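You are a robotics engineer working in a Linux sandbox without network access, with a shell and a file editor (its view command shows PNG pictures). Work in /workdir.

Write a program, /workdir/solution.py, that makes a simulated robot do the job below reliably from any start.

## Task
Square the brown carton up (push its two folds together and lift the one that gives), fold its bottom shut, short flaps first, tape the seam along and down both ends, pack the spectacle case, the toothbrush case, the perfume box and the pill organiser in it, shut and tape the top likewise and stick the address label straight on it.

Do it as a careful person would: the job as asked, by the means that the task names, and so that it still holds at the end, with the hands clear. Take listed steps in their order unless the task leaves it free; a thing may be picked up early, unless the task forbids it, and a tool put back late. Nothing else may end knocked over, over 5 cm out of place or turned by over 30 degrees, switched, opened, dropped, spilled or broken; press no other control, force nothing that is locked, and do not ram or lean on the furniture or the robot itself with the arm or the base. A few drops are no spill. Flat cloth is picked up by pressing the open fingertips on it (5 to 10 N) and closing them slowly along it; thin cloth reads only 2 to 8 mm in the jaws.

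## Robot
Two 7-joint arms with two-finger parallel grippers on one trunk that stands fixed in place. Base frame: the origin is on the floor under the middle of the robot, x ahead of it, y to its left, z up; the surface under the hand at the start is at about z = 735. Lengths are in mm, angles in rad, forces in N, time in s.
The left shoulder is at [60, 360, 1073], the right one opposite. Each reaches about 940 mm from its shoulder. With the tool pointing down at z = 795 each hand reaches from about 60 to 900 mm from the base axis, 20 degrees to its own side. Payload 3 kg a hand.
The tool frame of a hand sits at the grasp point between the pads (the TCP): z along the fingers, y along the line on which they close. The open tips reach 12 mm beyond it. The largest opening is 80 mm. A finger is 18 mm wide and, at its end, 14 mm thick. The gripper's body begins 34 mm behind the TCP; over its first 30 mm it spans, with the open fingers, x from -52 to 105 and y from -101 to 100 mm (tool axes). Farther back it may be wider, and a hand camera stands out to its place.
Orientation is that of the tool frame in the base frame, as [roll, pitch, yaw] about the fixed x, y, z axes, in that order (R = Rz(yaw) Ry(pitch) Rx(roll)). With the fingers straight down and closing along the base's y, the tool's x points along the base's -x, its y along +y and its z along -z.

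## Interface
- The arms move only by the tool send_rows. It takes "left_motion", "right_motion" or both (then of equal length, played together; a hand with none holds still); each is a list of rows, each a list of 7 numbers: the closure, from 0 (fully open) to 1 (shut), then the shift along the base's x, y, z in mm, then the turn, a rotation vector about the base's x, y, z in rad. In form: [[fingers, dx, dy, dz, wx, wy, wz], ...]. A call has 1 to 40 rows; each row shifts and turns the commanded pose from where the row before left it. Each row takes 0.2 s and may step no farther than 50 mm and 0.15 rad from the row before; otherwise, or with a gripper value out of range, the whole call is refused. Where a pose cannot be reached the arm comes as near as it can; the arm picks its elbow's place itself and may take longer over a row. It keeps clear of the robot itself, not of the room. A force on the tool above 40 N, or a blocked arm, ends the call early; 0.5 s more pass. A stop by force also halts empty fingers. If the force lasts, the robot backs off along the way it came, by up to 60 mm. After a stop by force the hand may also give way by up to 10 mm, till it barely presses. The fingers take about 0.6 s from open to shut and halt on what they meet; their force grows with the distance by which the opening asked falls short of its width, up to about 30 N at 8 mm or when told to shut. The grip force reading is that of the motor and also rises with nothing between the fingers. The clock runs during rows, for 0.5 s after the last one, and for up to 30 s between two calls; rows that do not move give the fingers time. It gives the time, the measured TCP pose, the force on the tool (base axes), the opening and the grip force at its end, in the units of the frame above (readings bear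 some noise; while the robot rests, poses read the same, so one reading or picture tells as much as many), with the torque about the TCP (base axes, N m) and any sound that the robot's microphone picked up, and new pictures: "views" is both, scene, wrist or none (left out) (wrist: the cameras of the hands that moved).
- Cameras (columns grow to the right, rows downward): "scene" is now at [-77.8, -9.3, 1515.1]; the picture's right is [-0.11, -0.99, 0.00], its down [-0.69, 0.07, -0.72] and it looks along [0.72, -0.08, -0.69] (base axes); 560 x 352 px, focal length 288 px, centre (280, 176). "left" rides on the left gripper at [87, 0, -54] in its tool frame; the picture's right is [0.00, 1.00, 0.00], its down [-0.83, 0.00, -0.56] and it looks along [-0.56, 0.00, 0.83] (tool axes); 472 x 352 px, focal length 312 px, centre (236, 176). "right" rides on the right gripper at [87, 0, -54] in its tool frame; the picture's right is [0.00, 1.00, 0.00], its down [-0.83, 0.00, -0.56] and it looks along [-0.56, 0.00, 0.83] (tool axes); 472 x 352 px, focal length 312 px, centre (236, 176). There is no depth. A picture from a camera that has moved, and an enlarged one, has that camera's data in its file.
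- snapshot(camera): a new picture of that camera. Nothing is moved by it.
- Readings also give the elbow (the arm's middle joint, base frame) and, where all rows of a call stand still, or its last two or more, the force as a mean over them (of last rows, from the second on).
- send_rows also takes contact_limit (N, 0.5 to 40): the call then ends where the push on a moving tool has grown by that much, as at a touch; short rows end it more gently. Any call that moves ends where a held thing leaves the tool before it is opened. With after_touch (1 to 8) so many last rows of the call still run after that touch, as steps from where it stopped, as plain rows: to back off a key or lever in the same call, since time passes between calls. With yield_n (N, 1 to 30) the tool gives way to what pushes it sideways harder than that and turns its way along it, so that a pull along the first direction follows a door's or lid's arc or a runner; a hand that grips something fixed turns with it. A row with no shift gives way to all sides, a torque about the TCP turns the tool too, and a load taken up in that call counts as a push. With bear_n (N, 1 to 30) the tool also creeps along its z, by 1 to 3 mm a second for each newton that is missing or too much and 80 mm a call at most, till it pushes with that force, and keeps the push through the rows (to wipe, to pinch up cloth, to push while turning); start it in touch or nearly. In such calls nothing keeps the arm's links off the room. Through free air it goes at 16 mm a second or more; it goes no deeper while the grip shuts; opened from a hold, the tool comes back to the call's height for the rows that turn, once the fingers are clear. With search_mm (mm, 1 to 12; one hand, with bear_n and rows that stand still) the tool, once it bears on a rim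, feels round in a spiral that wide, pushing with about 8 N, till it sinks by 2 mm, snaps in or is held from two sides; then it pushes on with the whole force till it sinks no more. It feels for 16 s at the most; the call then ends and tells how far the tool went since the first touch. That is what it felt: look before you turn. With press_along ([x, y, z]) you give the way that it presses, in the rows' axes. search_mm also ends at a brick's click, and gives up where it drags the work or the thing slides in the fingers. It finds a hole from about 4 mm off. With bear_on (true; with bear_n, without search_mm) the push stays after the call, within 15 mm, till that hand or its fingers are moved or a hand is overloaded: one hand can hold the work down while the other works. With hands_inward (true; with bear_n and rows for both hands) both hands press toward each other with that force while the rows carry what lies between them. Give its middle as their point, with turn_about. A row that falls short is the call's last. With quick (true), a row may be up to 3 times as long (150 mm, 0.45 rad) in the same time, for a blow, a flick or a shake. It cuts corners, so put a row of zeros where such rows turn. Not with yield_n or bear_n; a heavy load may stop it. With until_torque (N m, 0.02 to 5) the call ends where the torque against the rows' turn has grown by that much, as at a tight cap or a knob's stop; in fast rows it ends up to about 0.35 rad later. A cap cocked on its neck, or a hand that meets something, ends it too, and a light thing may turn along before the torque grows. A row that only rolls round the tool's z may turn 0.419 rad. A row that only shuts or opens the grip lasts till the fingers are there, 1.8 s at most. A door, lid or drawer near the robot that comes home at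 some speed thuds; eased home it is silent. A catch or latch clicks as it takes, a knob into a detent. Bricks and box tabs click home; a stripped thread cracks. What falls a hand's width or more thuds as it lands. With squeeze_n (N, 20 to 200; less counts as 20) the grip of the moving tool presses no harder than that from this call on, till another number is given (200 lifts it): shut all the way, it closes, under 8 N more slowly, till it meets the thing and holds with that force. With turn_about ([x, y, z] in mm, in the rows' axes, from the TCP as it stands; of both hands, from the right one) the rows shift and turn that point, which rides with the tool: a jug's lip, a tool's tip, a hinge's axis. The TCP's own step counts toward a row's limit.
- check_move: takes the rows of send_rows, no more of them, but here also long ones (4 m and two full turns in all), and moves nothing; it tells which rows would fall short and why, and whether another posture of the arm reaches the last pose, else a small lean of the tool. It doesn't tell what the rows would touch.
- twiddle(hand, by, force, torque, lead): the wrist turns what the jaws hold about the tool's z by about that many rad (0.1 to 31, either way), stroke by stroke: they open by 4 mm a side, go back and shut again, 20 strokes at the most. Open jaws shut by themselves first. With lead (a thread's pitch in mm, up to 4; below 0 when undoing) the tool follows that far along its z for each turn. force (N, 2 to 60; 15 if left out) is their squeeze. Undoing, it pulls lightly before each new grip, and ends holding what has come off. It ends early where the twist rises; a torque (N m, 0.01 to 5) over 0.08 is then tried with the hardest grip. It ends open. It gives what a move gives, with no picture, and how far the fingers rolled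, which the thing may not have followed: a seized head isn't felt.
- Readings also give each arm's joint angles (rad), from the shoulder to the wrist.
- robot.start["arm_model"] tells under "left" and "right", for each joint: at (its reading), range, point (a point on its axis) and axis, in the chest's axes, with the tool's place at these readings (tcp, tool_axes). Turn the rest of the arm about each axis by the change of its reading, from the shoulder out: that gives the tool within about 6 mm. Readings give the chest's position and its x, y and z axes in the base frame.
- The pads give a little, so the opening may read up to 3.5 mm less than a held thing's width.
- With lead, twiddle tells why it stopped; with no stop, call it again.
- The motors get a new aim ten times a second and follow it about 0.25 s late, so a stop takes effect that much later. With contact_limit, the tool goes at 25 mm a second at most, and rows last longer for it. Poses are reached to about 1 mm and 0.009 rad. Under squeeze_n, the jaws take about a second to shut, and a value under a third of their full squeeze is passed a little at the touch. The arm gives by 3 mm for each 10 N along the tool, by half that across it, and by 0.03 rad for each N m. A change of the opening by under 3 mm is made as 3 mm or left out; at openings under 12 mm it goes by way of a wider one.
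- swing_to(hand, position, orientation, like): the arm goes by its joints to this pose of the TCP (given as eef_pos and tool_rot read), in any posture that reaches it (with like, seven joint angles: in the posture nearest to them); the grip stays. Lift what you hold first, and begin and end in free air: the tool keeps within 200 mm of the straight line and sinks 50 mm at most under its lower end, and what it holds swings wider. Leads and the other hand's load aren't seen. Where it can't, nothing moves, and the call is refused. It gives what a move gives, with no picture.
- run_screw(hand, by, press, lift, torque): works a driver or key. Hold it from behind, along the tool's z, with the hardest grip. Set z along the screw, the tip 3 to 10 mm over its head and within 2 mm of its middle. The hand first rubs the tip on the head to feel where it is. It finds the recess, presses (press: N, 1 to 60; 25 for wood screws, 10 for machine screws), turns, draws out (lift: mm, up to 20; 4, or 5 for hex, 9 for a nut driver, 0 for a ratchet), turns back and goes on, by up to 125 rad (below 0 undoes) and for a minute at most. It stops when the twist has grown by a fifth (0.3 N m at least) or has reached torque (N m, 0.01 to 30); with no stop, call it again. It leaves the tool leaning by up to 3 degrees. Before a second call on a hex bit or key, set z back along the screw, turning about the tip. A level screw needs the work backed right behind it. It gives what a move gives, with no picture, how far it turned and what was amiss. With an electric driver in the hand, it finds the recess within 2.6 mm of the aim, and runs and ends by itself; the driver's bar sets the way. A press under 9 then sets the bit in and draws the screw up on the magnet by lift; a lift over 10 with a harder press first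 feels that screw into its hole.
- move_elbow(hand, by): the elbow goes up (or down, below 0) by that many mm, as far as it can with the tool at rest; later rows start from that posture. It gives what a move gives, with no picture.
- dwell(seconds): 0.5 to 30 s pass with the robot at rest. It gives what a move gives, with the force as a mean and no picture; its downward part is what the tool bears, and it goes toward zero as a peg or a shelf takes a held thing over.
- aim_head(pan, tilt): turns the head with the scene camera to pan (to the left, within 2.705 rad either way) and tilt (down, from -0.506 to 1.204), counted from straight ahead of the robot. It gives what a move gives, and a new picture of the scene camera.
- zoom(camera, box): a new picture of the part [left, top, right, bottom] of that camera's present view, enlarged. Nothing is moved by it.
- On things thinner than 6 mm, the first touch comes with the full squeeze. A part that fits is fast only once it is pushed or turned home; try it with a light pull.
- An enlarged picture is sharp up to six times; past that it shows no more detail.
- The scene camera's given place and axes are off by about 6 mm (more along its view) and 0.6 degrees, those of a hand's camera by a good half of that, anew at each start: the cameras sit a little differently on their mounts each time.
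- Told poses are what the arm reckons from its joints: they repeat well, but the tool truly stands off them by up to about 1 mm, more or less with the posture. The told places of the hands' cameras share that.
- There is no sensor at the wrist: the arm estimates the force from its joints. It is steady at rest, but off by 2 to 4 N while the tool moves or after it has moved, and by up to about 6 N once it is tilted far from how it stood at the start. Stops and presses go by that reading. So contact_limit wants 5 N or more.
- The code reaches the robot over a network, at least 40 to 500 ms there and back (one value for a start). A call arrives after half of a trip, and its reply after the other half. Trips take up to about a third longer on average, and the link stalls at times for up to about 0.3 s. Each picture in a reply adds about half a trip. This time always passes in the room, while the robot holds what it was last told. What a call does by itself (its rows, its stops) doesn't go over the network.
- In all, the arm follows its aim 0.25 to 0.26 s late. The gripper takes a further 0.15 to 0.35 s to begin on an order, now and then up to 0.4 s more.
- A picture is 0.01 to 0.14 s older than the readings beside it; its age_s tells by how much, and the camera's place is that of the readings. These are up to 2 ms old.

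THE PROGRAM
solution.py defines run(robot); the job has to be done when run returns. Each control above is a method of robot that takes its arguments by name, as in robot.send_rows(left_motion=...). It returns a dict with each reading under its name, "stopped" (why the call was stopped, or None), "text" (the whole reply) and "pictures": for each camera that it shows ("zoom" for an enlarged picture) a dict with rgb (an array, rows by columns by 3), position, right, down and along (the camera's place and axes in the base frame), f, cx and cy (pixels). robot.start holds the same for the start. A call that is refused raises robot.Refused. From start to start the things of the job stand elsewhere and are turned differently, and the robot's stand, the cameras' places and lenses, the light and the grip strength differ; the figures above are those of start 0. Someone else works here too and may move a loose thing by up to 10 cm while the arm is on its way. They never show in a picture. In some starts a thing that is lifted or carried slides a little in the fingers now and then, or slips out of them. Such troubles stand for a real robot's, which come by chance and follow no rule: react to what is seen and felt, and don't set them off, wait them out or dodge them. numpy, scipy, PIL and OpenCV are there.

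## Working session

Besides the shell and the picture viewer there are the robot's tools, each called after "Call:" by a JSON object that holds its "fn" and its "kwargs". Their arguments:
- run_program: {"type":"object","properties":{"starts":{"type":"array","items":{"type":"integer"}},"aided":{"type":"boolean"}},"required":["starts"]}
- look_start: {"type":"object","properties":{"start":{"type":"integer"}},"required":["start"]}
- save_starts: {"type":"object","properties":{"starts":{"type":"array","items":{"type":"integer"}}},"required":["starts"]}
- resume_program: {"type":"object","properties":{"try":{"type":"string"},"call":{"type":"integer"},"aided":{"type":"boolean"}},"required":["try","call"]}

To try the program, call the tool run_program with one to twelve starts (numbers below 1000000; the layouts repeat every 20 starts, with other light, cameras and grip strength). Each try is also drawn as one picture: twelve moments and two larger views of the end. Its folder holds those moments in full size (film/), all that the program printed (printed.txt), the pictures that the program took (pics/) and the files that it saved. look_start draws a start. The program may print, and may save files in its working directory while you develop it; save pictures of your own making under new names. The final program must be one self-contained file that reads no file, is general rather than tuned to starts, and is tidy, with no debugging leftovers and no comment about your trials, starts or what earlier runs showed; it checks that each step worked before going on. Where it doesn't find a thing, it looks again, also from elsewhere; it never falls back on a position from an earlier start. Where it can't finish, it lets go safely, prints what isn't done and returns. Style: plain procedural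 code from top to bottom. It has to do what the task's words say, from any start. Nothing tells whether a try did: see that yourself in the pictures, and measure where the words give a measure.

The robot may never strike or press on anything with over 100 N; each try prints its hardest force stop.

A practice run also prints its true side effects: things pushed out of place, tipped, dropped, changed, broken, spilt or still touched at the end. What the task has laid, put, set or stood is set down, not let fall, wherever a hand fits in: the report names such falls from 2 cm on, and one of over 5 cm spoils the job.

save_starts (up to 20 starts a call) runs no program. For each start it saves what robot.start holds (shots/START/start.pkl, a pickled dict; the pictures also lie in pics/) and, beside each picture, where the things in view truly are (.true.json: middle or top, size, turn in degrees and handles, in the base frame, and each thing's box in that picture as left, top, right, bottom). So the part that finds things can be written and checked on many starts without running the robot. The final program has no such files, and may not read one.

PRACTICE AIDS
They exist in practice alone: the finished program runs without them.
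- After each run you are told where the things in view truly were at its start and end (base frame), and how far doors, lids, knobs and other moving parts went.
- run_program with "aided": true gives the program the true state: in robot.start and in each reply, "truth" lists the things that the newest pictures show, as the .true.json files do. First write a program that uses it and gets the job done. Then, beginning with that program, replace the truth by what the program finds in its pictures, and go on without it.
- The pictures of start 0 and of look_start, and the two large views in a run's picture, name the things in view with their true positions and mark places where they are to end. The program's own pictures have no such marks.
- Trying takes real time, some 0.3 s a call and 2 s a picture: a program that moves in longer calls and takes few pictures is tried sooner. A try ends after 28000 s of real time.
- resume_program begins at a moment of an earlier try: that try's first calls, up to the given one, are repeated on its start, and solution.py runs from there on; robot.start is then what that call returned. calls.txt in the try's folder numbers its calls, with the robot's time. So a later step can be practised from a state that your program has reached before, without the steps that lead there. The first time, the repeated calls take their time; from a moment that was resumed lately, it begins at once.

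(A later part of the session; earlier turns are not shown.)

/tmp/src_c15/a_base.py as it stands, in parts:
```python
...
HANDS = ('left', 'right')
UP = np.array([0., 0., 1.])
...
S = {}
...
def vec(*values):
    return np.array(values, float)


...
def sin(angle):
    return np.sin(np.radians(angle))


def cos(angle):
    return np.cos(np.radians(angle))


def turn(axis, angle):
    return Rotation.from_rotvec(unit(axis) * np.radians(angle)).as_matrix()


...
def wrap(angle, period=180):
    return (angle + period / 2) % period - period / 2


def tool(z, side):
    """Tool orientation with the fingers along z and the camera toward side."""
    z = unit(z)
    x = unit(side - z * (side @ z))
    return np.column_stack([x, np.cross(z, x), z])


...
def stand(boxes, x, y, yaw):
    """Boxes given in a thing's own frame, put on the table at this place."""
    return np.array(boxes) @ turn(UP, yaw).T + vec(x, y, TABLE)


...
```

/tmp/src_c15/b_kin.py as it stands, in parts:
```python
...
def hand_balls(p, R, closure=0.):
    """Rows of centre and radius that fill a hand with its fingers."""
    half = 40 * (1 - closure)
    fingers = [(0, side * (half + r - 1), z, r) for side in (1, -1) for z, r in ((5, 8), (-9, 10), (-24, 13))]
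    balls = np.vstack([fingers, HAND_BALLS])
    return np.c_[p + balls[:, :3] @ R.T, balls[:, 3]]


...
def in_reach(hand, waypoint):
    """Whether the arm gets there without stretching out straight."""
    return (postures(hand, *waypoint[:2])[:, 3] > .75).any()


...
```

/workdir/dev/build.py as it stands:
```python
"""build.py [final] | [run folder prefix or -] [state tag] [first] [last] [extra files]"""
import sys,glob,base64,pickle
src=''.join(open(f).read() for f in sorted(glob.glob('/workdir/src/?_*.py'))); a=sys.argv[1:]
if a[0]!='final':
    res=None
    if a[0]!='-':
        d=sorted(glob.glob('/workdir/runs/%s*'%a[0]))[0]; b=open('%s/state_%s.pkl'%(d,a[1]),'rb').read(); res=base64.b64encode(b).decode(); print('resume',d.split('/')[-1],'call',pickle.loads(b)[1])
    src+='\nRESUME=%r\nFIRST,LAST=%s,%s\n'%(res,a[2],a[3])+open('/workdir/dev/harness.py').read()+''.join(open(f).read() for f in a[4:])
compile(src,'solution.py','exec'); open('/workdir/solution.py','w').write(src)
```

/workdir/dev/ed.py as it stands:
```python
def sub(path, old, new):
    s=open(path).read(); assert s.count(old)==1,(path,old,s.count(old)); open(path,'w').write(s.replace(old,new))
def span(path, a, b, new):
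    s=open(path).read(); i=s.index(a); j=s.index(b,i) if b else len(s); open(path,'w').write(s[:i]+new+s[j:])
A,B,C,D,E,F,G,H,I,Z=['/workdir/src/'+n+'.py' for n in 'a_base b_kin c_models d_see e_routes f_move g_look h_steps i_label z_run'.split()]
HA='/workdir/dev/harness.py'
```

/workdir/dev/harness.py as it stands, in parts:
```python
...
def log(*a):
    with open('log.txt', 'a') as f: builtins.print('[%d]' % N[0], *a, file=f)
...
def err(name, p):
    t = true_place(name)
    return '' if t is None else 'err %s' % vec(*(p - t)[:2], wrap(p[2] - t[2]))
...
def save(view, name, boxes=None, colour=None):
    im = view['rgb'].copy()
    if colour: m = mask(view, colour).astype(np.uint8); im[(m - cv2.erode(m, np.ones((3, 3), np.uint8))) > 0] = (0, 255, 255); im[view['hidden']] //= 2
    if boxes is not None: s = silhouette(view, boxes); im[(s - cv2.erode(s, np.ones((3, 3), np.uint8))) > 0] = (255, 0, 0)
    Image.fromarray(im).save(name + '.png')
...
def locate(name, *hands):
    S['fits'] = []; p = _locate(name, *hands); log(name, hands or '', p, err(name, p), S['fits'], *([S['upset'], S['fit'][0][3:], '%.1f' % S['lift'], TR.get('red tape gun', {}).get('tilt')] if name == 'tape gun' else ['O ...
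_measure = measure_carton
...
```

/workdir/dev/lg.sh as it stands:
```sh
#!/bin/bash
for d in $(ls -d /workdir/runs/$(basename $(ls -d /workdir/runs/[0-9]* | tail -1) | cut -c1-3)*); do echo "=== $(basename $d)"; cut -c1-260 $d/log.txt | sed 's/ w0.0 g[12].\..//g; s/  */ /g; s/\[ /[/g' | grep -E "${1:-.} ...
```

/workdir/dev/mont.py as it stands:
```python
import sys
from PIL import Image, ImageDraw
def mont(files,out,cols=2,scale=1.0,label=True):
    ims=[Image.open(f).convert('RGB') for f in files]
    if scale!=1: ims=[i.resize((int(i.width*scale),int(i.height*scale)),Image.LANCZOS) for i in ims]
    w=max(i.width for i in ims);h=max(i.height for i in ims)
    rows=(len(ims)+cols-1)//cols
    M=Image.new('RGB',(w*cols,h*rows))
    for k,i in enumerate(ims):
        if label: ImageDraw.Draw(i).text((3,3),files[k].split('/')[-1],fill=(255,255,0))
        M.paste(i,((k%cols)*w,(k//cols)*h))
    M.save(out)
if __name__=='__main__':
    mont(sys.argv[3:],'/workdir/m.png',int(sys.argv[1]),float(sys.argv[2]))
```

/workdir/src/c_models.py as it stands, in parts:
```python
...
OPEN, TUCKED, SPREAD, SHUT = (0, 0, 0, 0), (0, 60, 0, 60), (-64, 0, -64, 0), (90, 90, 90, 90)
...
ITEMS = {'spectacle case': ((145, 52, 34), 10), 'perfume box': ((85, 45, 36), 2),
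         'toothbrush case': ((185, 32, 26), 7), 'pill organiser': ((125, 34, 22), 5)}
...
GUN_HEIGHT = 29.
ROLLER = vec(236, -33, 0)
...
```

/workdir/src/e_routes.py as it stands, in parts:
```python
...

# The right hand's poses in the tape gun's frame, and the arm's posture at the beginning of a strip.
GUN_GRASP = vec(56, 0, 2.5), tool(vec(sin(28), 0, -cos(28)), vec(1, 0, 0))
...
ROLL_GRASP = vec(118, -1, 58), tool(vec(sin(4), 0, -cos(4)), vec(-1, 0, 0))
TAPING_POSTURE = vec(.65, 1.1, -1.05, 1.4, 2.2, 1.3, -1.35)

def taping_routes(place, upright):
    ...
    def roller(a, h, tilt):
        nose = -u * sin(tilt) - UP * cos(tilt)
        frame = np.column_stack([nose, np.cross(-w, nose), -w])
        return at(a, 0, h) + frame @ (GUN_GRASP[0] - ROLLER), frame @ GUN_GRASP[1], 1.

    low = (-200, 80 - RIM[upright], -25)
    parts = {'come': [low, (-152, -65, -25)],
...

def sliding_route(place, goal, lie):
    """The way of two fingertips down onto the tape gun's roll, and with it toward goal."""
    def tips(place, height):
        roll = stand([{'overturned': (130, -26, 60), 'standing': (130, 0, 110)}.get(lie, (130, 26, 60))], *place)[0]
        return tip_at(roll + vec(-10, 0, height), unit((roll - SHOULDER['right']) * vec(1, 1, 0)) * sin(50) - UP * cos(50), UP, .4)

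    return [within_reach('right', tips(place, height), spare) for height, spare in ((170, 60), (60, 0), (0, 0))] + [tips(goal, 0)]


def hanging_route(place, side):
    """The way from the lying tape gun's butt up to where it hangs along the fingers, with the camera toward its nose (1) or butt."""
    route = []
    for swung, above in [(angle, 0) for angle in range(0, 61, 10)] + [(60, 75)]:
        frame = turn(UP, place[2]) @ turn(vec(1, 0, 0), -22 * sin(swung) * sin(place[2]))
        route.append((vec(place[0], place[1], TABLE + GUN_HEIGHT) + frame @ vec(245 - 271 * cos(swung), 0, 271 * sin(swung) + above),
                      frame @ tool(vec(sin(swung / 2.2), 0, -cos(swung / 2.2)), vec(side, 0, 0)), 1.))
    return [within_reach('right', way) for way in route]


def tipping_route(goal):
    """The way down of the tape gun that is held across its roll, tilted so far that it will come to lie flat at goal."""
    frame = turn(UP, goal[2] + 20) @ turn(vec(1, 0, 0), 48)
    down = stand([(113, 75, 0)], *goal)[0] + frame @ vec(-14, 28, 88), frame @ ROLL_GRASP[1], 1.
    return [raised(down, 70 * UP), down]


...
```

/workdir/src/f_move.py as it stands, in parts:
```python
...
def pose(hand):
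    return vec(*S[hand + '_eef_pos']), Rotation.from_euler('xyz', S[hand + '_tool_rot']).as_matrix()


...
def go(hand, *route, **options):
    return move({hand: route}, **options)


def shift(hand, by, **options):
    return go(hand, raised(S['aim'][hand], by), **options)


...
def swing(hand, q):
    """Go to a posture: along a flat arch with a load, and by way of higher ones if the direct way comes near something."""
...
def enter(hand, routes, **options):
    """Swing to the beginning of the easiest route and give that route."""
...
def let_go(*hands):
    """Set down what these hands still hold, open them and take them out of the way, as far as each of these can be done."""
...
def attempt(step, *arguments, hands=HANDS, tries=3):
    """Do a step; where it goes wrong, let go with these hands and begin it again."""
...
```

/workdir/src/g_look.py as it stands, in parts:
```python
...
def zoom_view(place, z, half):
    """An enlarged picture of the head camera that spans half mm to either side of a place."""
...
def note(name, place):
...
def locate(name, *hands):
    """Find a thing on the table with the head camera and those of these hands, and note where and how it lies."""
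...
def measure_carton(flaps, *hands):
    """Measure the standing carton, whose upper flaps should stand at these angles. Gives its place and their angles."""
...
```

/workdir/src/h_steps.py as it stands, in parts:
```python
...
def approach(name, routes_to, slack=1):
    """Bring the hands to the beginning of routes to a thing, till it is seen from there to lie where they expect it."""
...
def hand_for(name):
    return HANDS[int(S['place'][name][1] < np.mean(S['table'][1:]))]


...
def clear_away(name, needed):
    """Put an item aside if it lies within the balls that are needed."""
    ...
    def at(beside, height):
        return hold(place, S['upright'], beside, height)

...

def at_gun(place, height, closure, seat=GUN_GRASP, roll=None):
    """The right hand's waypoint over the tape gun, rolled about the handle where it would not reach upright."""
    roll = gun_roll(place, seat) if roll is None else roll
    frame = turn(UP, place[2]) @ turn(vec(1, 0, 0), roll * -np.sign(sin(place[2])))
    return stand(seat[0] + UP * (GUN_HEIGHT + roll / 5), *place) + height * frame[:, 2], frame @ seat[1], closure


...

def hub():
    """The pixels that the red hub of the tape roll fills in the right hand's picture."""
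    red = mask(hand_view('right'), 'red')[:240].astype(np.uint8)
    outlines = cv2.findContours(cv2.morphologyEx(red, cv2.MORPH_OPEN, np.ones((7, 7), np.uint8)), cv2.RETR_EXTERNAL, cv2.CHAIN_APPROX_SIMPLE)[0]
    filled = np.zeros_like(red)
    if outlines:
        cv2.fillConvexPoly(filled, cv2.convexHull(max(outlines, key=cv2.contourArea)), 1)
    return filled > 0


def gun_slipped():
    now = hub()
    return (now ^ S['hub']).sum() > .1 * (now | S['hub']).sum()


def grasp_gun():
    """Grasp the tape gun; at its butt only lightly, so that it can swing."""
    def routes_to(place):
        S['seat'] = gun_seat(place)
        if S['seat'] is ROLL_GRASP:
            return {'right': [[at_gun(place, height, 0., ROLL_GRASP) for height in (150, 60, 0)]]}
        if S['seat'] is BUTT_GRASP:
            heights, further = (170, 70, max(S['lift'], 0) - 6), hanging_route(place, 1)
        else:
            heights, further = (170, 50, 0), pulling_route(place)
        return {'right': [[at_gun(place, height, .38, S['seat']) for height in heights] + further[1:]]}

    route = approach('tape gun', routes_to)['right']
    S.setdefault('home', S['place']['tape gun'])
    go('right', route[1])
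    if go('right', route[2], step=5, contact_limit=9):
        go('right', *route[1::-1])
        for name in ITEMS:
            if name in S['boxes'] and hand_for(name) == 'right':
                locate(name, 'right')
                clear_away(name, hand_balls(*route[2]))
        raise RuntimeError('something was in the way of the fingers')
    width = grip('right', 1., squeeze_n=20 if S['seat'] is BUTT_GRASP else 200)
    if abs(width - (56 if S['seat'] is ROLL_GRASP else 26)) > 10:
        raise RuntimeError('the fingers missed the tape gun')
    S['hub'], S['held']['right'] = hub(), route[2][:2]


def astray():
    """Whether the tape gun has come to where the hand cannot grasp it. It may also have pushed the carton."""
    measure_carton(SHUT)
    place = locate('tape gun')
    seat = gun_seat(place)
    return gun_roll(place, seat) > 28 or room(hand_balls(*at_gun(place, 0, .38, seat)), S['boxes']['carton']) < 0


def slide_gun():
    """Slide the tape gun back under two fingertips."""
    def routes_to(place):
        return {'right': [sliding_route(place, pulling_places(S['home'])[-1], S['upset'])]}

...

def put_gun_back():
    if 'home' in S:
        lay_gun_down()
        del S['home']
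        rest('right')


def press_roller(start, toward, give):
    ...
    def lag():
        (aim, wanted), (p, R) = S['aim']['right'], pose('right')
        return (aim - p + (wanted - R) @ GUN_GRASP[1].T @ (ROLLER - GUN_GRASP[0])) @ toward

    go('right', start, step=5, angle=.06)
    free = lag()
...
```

```bash
cd /workdir && dev/lg.sh | cut -c1-230;  python3 dev/mont.py 5 .5 runs/127*/g[0-9]*.png
```

```text
=== 127_start79
[484] tape gun [970.3 -426.9 152.4] [0.48, 0.69, 0.49, 0.68, 0.22, 0.31, 0.22, 0.31, 0.4, 0.25, 0.41, 0.4, 0.26, 0.23, 0.26, 0.23] None [] 0.0 None
[488] tape gun ('right',) [968.6 -427.2 151.8] err [0.6 -1.2 0.8] [0.66, 0.72, 0.66, 0.73, 0.22, 0.15, 0.11, 0.1, 0.2, 0.22, 0.22, 0.23, 0.24, 0.24, 0.25, 0.27] None [-0.5 0.4 8.4] 4.7 0
[490] send_rows stopped in row 23 (right hand): touch
[495] tape gun [977.2 -464.7 173.7] err [1.2 -1.7 -0.3] [0.46, 0.63, 0.46, 0.63, 0.22, 0.25, 0.21, 0.23, 0.26, 0.28, 0.26, 0.28, 0.23, 0.18, 0.24, 0.17] None [] 0.0 0
[499] tape gun ('right',) [975.4 -462.7 174.8] err [-0.6 0.3 0.8] [0.66, 0.72, 0.66, 0.72, 0.12, 0.19, 0.12, 0.19, 0.19, 0.3, 0.26, 0.31, 0.19, 0.18, 0.19, 0.18] None [8.5 1.3 1. ] 4.1 0
[501] send_rows stopped in row 23 (right hand): touch
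[507] tape gun [989.7 -481.6 176.4] err [0.7 -1.6 0.4] [0.51, 0.71, 0.51, 0.71, 0.15, 0.15, 0.18, 0.22, 0.34, 0.42, 0.34, 0.43, 0.21, 0.16, 0.21, 0.16] None [] 0.0 0
[511] tape gun ('right',) [988.9 -479.6 177.2] err [-0.1 0.4 1.2] [0.68, 0.77, 0.68, 0.77, 0.19, 0.12, 0.15, 0.11, 0.19, 0.22, 0.19, 0.22, 0.15, 0.12, 0.15, 0.12] None [-1.5 1.7 -5.1] 4.2 0
[513] send_rows stopped in row 23 (right hand): touch
[519] tape gun [992.4 -484.6 177.2] err [0.4 -1.6 0.2] [0.54, 0.72, 0.54, 0.72, 0.14, 0.24, 0.16, 0.21, 0.3, 0.42, 0.3, 0.42, 0.17, 0.24, 0.23, 0.21] None [] 0.0 0
[523] tape gun ('right',) [991.1 -482.7 178. ] err [-0.9 0.3 1. ] [0.72, 0.75, 0.72, 0.75, 0.14, 0.11, 0.18, 0.1, 0.22, 0.2, 0.22, 0.2, 0.14, 0.14, 0.14, 0.14] None [-0.8 1.6 -4.8] 3.5 0
[525] send_rows stopped in row 23 (right hand): touch
[531] tape gun [994.9 -486.9 177.5] err [1.9 -1.9 0.5] [0.58, 0.74, 0.58, 0.74, 0.15, 0.2, 0.15, 0.2, 0.34, 0.43, 0.34, 0.43, 0.17, 0.22, 0.19, 0.16] None [] 0.0 0
[535] tape gun ('right',) [993. -484.8 178.4] err [0. 0.2 1.4] [0.72, 0.76, 0.72, 0.76, 0.2, 0.12, 0.2, 0.11, 0.23, 0.25, 0.23, 0.25, 0.15, 0.13, 0.15, 0.14] None [3.5 3. -5.7] 3.7 0
[537] send_rows stopped in row 23 (right hand): touch
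[543] tape gun [995. -488.2 178. ] err [1. -2.2 0. ] [0.54, 0.75, 0.54, 0.75, 0.14, 0.22, 0.25, 0.19, 0.34, 0.39, 0.33, 0.39, 0.18, 0.23, 0.15, 0.21] None [] 0.0 0
[547] tape gun ('right',) [993.8 -486.2 178.8] err [-0.2 -0.2 0.8] [0.74, 0.75, 0.74, 0.75, 0.19, 0.14, 0.21, 0.12, 0.22, 0.21, 0.24, 0.21, 0.16, 0.14, 0.15, 0.16] None [2.4 2.5 -4.2] 3.5 0
[549] send_rows stopped in row 23 (right hand): touch
[555] tape gun [996. -488.6 177.9] err [1. -1.6 -0.1] [0.56, 0.71, 0.56, 0.71, 0.18, 0.26, 0.17, 0.24, 0.34, 0.41, 0.33, 0.39, 0.18, 0.24, 0.16, 0.23] None [] 0.0 0
[559] tape gun ('right',) [994.2 -486.4 178.9] err [-0.8 0.6 0.9] [0.72, 0.75, 0.72, 0.75, 0.18, 0.11, 0.19, 0.11, 0.23, 0.22, 0.23, 0.22, 0.13, 0.14, 0.13, 0.14] None [-0. 1.9 -5. ] 3.5 0
[561] send_rows stopped in row 23 (right hand): touch
[566] PRINT Trying again, because the tape gun cannot be taken up
[567] grip 0.4 48.1 [434.0, -359.9, 1329.7]
[569] tape gun [996.3 -489. 177.8] err [1.3 -2. -0.2] [0.55, 0.7, 0.56, 0.69, 0.15, 0.2, 0.16, 0.2, 0.32, 0.43, 0.33, 0.43, 0.18, 0.22, 0.19, 0.2] None [] 0.0 0
[573] tape gun ('right',) [994.5 -486.5 178.9] err [-0.5 0.5 0.9] [0.71, 0.73, 0.71, 0.73, 0.15, 0.12, 0.18, 0.11, 0.24, 0.24, 0.24, 0.24, 0.15, 0.14, 0.15, 0.14] None [-0.3 1.6 -4.3] 3.7 0
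[575] send_rows stopped in row 23 (right hand): touch
[581] tape gun [996.7 -489.9 177.8] err [1.7 -1.9 -0.2] [0.58, 0.71, 0.58, 0.71, 0.15, 0.23, 0.17, 0.2, 0.31, 0.4, 0.31, 0.41, 0.21, 0.18, 0.17, 0.22] None [] 0.0 0
[585] tape gun ('right',) [994.7 -487.5 178.8] err [-0.3 0.5 0.8] [0.72, 0.74, 0.72, 0.74, 0.16, 0.11, 0.18, 0.1, 0.21, 0.24, 0.21, 0.24, 0.13, 0.14, 0.13, 0.13] None [-0.7 1.7 -4.2] 3.4 0
[587] send_rows stopped in row 22 (right hand): touch
[593] tape gun [996.6 -490. 177.9] err [1.6 -2. -0.1] [0.54, 0.72, 0.54, 0.72, 0.16, 0.21, 0.16, 0.18, 0.32, 0.42, 0.33, 0.42, 0.16, 0.22, 0.17, 0.19] None [] 0.0 0
[597] tape gun ('right',) [995. -487.7 178.8] err [-0. 0.3 0.8] [0.73, 0.77, 0.73, 0.77, 0.18, 0.1, 0.2, 0.11, 0.22, 0.2, 0.22, 0.2, 0.15, 0.13, 0.15, 0.13] None [1.4 2.4 -4.9] 3.5 0
[599] send_rows stopped in row 23 (right hand): touch
[605] tape gun [996.9 -490.1 177.8] err [0.9 -2.1 -0.2] [0.53, 0.68, 0.53, 0.68, 0.17, 0.23, 0.17, 0.19, 0.32, 0.39, 0.33, 0.38, 0.18, 0.24, 0.19, 0.24] None [] 0.0 0
[609] tape gun ('right',) [995.5 -488. 178.8] err [-0.5 -0. 0.8] [0.71, 0.75, 0.71, 0.75, 0.15, 0.13, 0.15, 0.13, 0.25, 0.25, 0.25, 0.25, 0.12, 0.13, 0.15, 0.13] None [4.7 3.6 -5.9] 3.6 0
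[611] send_rows stopped in row 22 (right hand): touch
[617] tape gun [996.7 -490.1 177.8] err [0.7 -2.1 -0.2] [0.56, 0.7, 0.57, 0.7, 0.15, 0.19, 0.18, 0.19, 0.32, 0.43, 0.33, 0.42, 0.16, 0.23, 0.17, 0.22] None [] 0.0 0
[621] tape gun ('right',) [995.1 -488. 178.8] err [-0.9 -0. 0.8] [0.73, 0.75, 0.73, 0.75, 0.16, 0.11, 0.2, 0.12, 0.23, 0.22, 0.23, 0.22, 0.14, 0.14, 0.14, 0.14] None [-0.1 1.8 -5.4] 2.8 0
[623] send_rows stopped in row 22 (right hand): touch
[629] tape gun [997.4 -490.4 178.1] err [1.4 -1.4 0.1] [0.57, 0.74, 0.55, 0.75, 0.18, 0.2, 0.18, 0.15, 0.33, 0.42, 0.34, 0.41, 0.2, 0.22, 0.16, 0.17] None [] 0.0 0
[633] tape gun ('right',) [995.9 -488.8 178. ] err [-0.1 0.2 -0. ] [0.74, 0.72, 0.73, 0.71, 0.17, 0.1, 0.17, 0.11, 0.25, 0.24, 0.25, 0.24, 0.14, 0.14, 0.14, 0.14] None [3.3 3.1 -5.2] 3.6 0
[635] send_rows stopped in row 22 (right hand): touch
[641] tape gun [997.6 -490.9 178.2] err [0.6 -1.9 0.2] [0.57, 0.77, 0.58, 0.77, 0.16, 0.2, 0.18, 0.18, 0.32, 0.41, 0.33, 0.42, 0.15, 0.22, 0.2, 0.21] None [] 0.0 0
[645] tape gun ('right',) [996.4 -488.9 179. ] err [-0.6 0.1 1. ] [0.72, 0.74, 0.73, 0.74, 0.17, 0.12, 0.16, 0.1, 0.22, 0.22, 0.22, 0.22, 0.13, 0.12, 0.13, 0.12] None [0.5 0.9 -7.1] 3.2 0
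[647] send_rows stopped in row 23 (right hand): touch
[652] FAILED RuntimeError('the tape gun cannot be taken up') [('extra_step', 2012), ('attempt', 971), ('put_gun_back', 1589), ('lay_gun_down', 1580), ('take_gun', 1574)]
[652] l p[433.9 360. 1329.9] F[-0.4 -0.8 0.9] w80.0 g0.0 r p[433.8 -359.3 1329.4] F[-1.2 -0.9 2.9] w48.1 g0.1 
```

```bash
cd /workdir && cat > /tmp/p.py <<'EOF'
exec(open('/workdir/dev/ed.py').read())
span(E,"# The right hand's poses in the tape gun's frame","TAPING_POSTURE =",'''# The right hand's grasps in the tape gun's frame, and the arm's posture at the beginning of a strip.
GRASPS = {name: (vec(*seat), tool(vec(sin(pitch), 0, -cos(pitch)), vec(camera, 0, 0))) for name, seat, pitch, camera in (
    ('taping', (56, 0, 2.5), 28, 1), ('pulling', (42, 0, 2), -9, 1), ('far', (52, 0, 12), -30, -1),
    ('butt', (-26, 0, 0), 0, 1), ('roll', (118, -1, 58), 4, -1))}
''')
span(E,'def sliding_route(','def hanging_route(','')
sub(E,"        return at(a, 0, h) + frame @ (GUN_GRASP[0] - ROLLER), frame @ GUN_GRASP[1], 1.\n\n","        return at(a, 0, h) + frame @ (seat - ROLLER), frame @ facing, 1.\n\n    seat, facing = GRASPS['taping']\n")
sub(H,"(wanted - R) @ GUN_GRASP[1].T @ (ROLLER - GUN_GRASP[0])) @ toward\n\n","(wanted - R) @ facing.T @ (ROLLER - seat)) @ toward\n\n    seat, facing = GRASPS['taping']\n")
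span(H,'def at_gun(','def hub():','''def at_gun(place, height, closure, grasp='taping', roll=None):
    """The right hand's waypoint over the tape gun, rolled about the handle where it would not reach upright."""
    seat, facing = GRASPS[grasp]
    roll = gun_roll(place, grasp) if roll is None else roll
    frame = turn(UP, place[2]) @ turn(vec(1, 0, 0), roll * -np.sign(sin(place[2])))
    return stand(seat + UP * (GUN_HEIGHT + roll / 5), *place) + height * frame[:, 2], frame @ facing, closure


def gun_roll(place, grasp='taping'):
    return next((roll for roll in range(0, 40, 4) if in_reach('right', at_gun(place, 0, 0., grasp, roll))), 40)


def pulling_places(place):
    """The places by which the tape gun is pulled nearer, till the upright hand reaches it."""
    places = [place]
    while gun_roll(places[-1] + vec(8, 0, 0) * (len(places) > 1)):
        places.append(places[-1] - vec(8, 0, 0))
    return places


def pulling_route(place, grasp):
    """The way of the grasped tape gun over the table: a little nearer from afar, else to where the upright hand reaches it."""
    change = pulling_places(S.get('home', place))[-1] - place
    change = vec(-90, 0, 0) if grasp == 'far' else vec(*change[:2], wrap(change[2], 360))
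    return [at_gun(stage, 0, 1., grasp) for stage in np.linspace(place, place + change, int(np.linalg.norm(change) / 8) + 2)]


def gun_routes(place):
    """Choose the first grasp that suits the way the tape gun lies and needs little roll. Gives the way down and on from there."""
    choices = {None: ('taping', 'pulling', 'far'), 'standing': ('roll',)}.get(S['upset'], ('butt', 'pulling'))
    grasp = S['grasp'] = min(choices, key=lambda grasp: max(gun_roll(place, grasp), 20))
    heights = (170, 70, max(S['lift'], 0) - 6) if S['upset'] and grasp != 'roll' else (170, 50, 0)
    route = [at_gun(place, height, 0. if grasp == 'roll' else .38, grasp) for height in heights]
    if grasp == 'roll':
        route += [(route[2][0] + vec(-30, 0, 60), route[2][1], 1.)]
    elif grasp == 'butt':
        route += hanging_route(place, 1)[1:]
    elif S['upset'] or gun_roll(place):
        route += pulling_route(place, grasp)[1:]
    return {'right': [route]}


''')
span(H,'def grasp_gun(','def put_gun_back(','''def grasp_gun():
    """Grasp the tape gun; at its butt only lightly, so that it can swing. Gives the way it has to go before it can be used."""
    route = approach('tape gun', gun_routes)['right']
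    S.setdefault('home', S['place']['tape gun'])
    go('right', route[1], step=25)
    if go('right', route[2], step=5, contact_limit=9):
        go('right', *route[1::-1])
        for name in ITEMS:
            if name in S['boxes'] and hand_for(name) == 'right':
                locate(name, 'right')
                clear_away(name, hand_balls(*route[2]))
        raise RuntimeError('something was in the way of the fingers')
    if abs(grip('right', 1., squeeze_n=20 if S['grasp'] == 'butt' else 200) - (56 if S['grasp'] == 'roll' else 26)) > 10:
        raise RuntimeError('the fingers missed the tape gun')
    S['hub'], S['held']['right'] = hub(), route[2][:2]
    return route[3:]


def release_gun():
    """Let the tape gun go and look how it lies."""
    del S['held']['right']
    for closure in [0.] if S['grasp'] == 'roll' else [.62, .38]:
        grip('right', closure, squeeze_n=200)
    if S['upset']:
        shift('right', -70 * S['aim']['right'][1][:, 2], step=8)
    shift('right', (110 if S['upset'] else 170) * UP)
    note('tape gun', pulling_places(S['home'])[-1])
    return locate('tape gun', 'right')


def take_gun():
    """Lift the tape gun in an upright grasp, for which it may first have to be laid flat or pulled nearer."""
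    for _ in range(6):
        if 'home' in S:
            measure_carton(SHUT)
            locate('tape gun')
        way = grasp_gun()
        if not way:
            shift('right', 10 * UP, step=3)
            return shift('right', 80 * UP, step=15)
        goal = pulling_places(S['home'])[-1]
        go('right', *way, step=12 if S['grasp'] == 'butt' else 5, angle=.04)
        if S['grasp'] == 'butt':
            go('right', *enter('right', [hanging_route(goal, -1 if S['upset'] == 'overturned' else 1)[::-1]]), step=8)
        elif S['grasp'] == 'roll':
            go('right', *enter('right', [tipping_route(goal)]), step=5, contact_limit=10)
        release_gun()
    raise RuntimeError('the tape gun cannot be taken up')


def lay_gun_down():
    """Lay the tape gun where it was first taken; the table levels it if it has tipped in the fingers."""
    if 'right' not in S['held']:
        take_gun()
    heights = (200, 130, 0) if gun_slipped() else (90, 30, 0)
    go('right', enter('right', [[at_gun(S['home'], height, 1.) for height in heights]])[1], step=15)
    go('right', at_gun(S['home'], -3, 1.), step=3, contact_limit=14)
    change = release_gun() - S['home']
    if np.linalg.norm(change[:2]) > 20 or abs(wrap(change[2], 360)) > 12 or S['upset']:
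        raise RuntimeError('the tape gun does not lie where it should')


''')
s=open(HA).read().replace("GUN_GRASP[1]","GRASPS['taping'][1]").replace("err(name, p), S['fits'], *(","err(name, p), sorted(set(S['fits']))[:-4:-1], *("); open(HA,'w').write(s)
EOF
python3 /tmp/p.py; grep -n "GUN_GRASP\|'seat'" src/*; cat > /tmp/x.py <<'EOF'

_grip = grip
def grip(hand, closure, **k):
    w = _grip(hand, closure, **k)
    if closure != .62: log('grip', closure, w, S.get('grasp')); save(zoom_view(vec(850, -450), 760, 330), 'g%d' % N[0])
    return w
def extra_step():
    S.update(S['robot'].start); S['aim'] = {h: pose(h) for h in HANDS}; S['home'] = S['place']['tape gun']; S['held'] = {}
    let_go('right'); attempt(roll_strip, hands=['right'], tries=2)
EOF
python3 dev/build.py 121_start79 13 0 0 /tmp/x.py
```

```text
resume 121_start79 call 483
```

Call:
{"fn": "resume_program", "kwargs": {"try": "121_start79", "call": 523, "aided": true}}

```text
start 79: the program ran to its end; ended at 1326 s after 110 calls; force stops 0; side effects: lp carton front top is still touched; lp gun is still touched; picture: runs/128_start79/film.png
truly, at the start (base frame, mm): brown carton middle [722.0, -76.0, 737.0], turned -96.0 degrees; spectacle case middle [617.0, 146.0, 752.0], turned -92.0 degrees; brown carton inside top [678.0, -71.0, 823.0], turned -96.0 degrees; toothbrush case middle [732.0, -461.0, 748.0], turned -107.0 degrees; perfume box middle [752.0, 290.0, 753.0], turned -64.0 degrees; pill organiser middle [619.0, -421.0, 746.0], turned 76.0 degrees; address label middle [878.0, 208.0, 810.0], turned -106.0 degrees; brown carton back bottom flap middle [612.0, -235.0, 747.0], turned to 0.0 degrees (shut 90.0, open 0.0); brown carton back wall middle [705.0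, -245.0, 747.0], turned to 178.0 degrees (shut 90.0, open 0.0); brown carton left bottom flap middle [637.0, -32.0, 744.0], turned to 0.0 degrees (shut 90.0, open 0.0); brown carton front bottom flap middle [629.0, -66.0, 737.0], turned to 0.0 degrees (shut 90.0, open 0.0); brown carton left wall middle [726.0, -41.0, 744.0], turned to 2.0 degrees (shut 90.0, open 0.0); brown carton back top flap middle [799.0, -254.0, 747.0], turned to 0.0 degrees (shut 90.0, open 0.0); brown carton left top flap middle [815.0, -50.0, 744.0], turned to 0.0 degrees (shut 90.0, open 0.0); label feeder middle [903.0, 201.0, 772.0], turned -106.0 degrees; brown carton front top flap middle [816.0, -85.0, 737.0], turned to 0.0 degrees (shut 90.0, open 0.0)
truly, at the end (base frame, mm): address label middle [878.0, 208.0, 810.0], turned -106.0 degrees; red tape gun middle [866.0, -346.0, 923.0], turned 127.0 degrees; brown carton front top flap middle [723.0, -75.0, 838.0], turned to 90.3 degrees (shut 90.0, open 0.0); brown carton left top flap middle [642.0, -38.0, 834.0], turned to 90.0 degrees (shut 90.0, open 0.0); brown carton left wall middle [616.0, -4.0, 787.0], turned to 89.8 degrees (shut 90.0, open 0.0); brown carton back top flap middle [653.0, -128.0, 838.0], turned to 90.2 degrees (shut 90.0, open 0.0); brown carton right top flap middle [735.0, -165.0, 834.0], turned to 90.0 degrees (shut 90.0, open 0.0); brown carton back wall middle [619.0, -153.0, 787.0], turned to 90.2 degrees (shut 90.0, open 0.0); brown carton right wall middle [761.0, -200.0, 787.0], turned to 89.8 degrees (shut 90.0, open 0.0); label feeder middle [903.0, 201.0, 772.0], turned -106.0 degrees; pack of tie-on tags middle [1056.0, -482.0, 752.0], turned -92.0 degrees; leaflet middle [1059.0, -117.0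, 868.0], turned -85.0 degrees
truly, parts that move: brown carton back bottom flap turns from 90 (shut) to 0 (open) degrees: 0 at the start, 0 to 90 on the way, 90 at the end; brown carton back wall turns from 90 (shut) to 0 (open) degrees: 178 at the start, 90.1 to 178 on the way, 90.2 at the end; brown carton left bottom flap turns from 90 (shut) to 0 (open) degrees: 0 at the start, 0 to 89.7 on the way, 89.7 at the end; brown carton front bottom flap turns from 90 (shut) to 0 (open) degrees: 0 at the start, 0 to 0 on the way, 0 at the end; brown carton left wall turns from 90 (shut) to 0 (open) degrees: 2 at the start, 2 to 89.9 on the way, 89.8 at the end; brown carton back top flap turns from 90 (shut) to 0 (open) degrees: 0 at the start, 0 to 90.3 on the way, 90.2 at the end; brown carton left top flap turns from 90 (shut) to 0 (open) degrees: 0 at the start, 0 to 90 on the way, 90 at the end; brown carton front top flap turns from 90 (shut) to 0 (open) degrees: 0 at the start, 0 to 90.3 on the way, 90.3 at the end
Trying again, because something was in the way of the fingers
```

```bash
cd /workdir && dev/lg.sh | grep -v carton | cut -c1-150 | head -40;  python3 dev/mont.py 5 .5 runs/128*/g[0-9]*.png
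```

```text
=== 128_start79
[484] grip 0.0 80.0 None
[489] tape gun [970.1 -426.8 152.4] err [2.1 -0.8 1.4] [0.67, 0.51, 0.43] None [] 0.0 0
[493] tape gun ('right',) [967.2 -426.7 152.1] err [-0.8 -0.7 1.1] [0.81, 0.68, 0.29] None [-11.7 0.5 -6. ] 4.6 0
[497] tape gun ('right',) [966.4 -426.5 152. ] err [-1.6 -0.5 1. ] [0.79, 0.73, 0.7] None [-18.8 -0.2 -3.9] 5.4 0
[499] send_rows stopped in row 10 (right hand): touch
[500] PRINT Trying again, because something was in the way of the fingers
[501] grip 0.38 49.9 far
[508] tape gun [970.3 -426.4 152.6] err [1.3 -0.4 1.6] [0.65, 0.48, 0.47] None [] 0.0 0
[512] tape gun ('right',) [967. -426.6 152.1] err [-2. -0.6 1.1] [0.82, 0.8, 0.69] None [-18.9 0.3 -4.7] 3.7 0
[516] tape gun ('right',) [966.6 -426.3 152.1] err [-2.4 -0.3 1.1] [0.8, 0.72, 0.28] None [-14.9 -5.8 -6.6] 6.0 0
[519] grip 1.0 22.0 far
[521] hub 17394 0.815 true tcp [-52.6 -0.3 16.7] dir [-93.6 -17.4 3.1] grip 20.8 F [-4.4, 0.6, 8.5]
[524] grip 0.38 49.9 far
[528] tape gun ('right',) [877.2 -428.3 152.9] err [0.2 -1.3 0.9] [0.86, 0.73, 0.36] None [-29.6 2.1 1.9] 1.7 0
[530] tape gun [878.1 -428.6 153.1] err [1.1 -1.6 1.1] [0.79, 0.58, 0.46] None [] 0.0 0
[534] tape gun ('right',) [877. -427.3 153.2] err [-0. -0.3 1.2] [0.87, 0.72, 0.41] None [-33.3 -4.6 -1.9] 1.5 0
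[537] grip 1.0 22.0 pulling
[539] hub 68742 0.824 true tcp [30.7 0.4 25.1] dir [74.7 17.9 55.4] grip 21.4 F [-0.8, -0.1, 0.1]
[543] grip 0.38 49.9 pulling
[547] tape gun ('right',) [833.6 -433.8 -96.2] err [-1.4 -0.8 -0.2] [0.82, 0.43, 0.41] None [1.2 3.4 0.1] 1.0 0
[549] tape gun [834.8 -435. -96.1] err [-0.2 -2. -0.1] [0.77, 0.76, 0.28] None [] 0.0 0
[553] tape gun ('right',) [834.8 -433.4 -96. ] err [-0.2 -0.4 -0. ] [0.92, 0.86, 0.44] None [-1.7 -1.7 -5.5] 0.3 0
[556] grip 1.0 22.0 taping
[558] hub 53670 0.485 true tcp [57.5 0.4 3.6] dir [92.6 17.9 -0.5] grip 21.0 F [-3.9, 1.2, 2.3]
[567] hub 51530 0.040 true tcp [58.3 0.3 1.7] dir [93.6 16.9 -3.5] grip 20.5 F [0.8, -1.3, -1.2]
[569] hub 51419 0.042 true tcp [57.7 -0. 2.1] dir [93.3 17.7 -2.9] grip 20.9 F [-0.2, 0.2, -2.4]
[572] press 9.6 in 3 width 22.0 22.0 F [1.7, -4.7, -3.1]
[578] press 11.8 in 4 width 22.0 22.0 F [1.2, -0.5, 3.8]
[580] MISS left [-1.1 0. -9.4] F [-0.6, 1.1, 1.0] [-0.101, 0.873, 0.787, 1.616, -0.248, 0.735, -1.161]
[591] press 22.9 in 7 width 22.0 23.8 F [-2.9, 3.9, -0.7]
```

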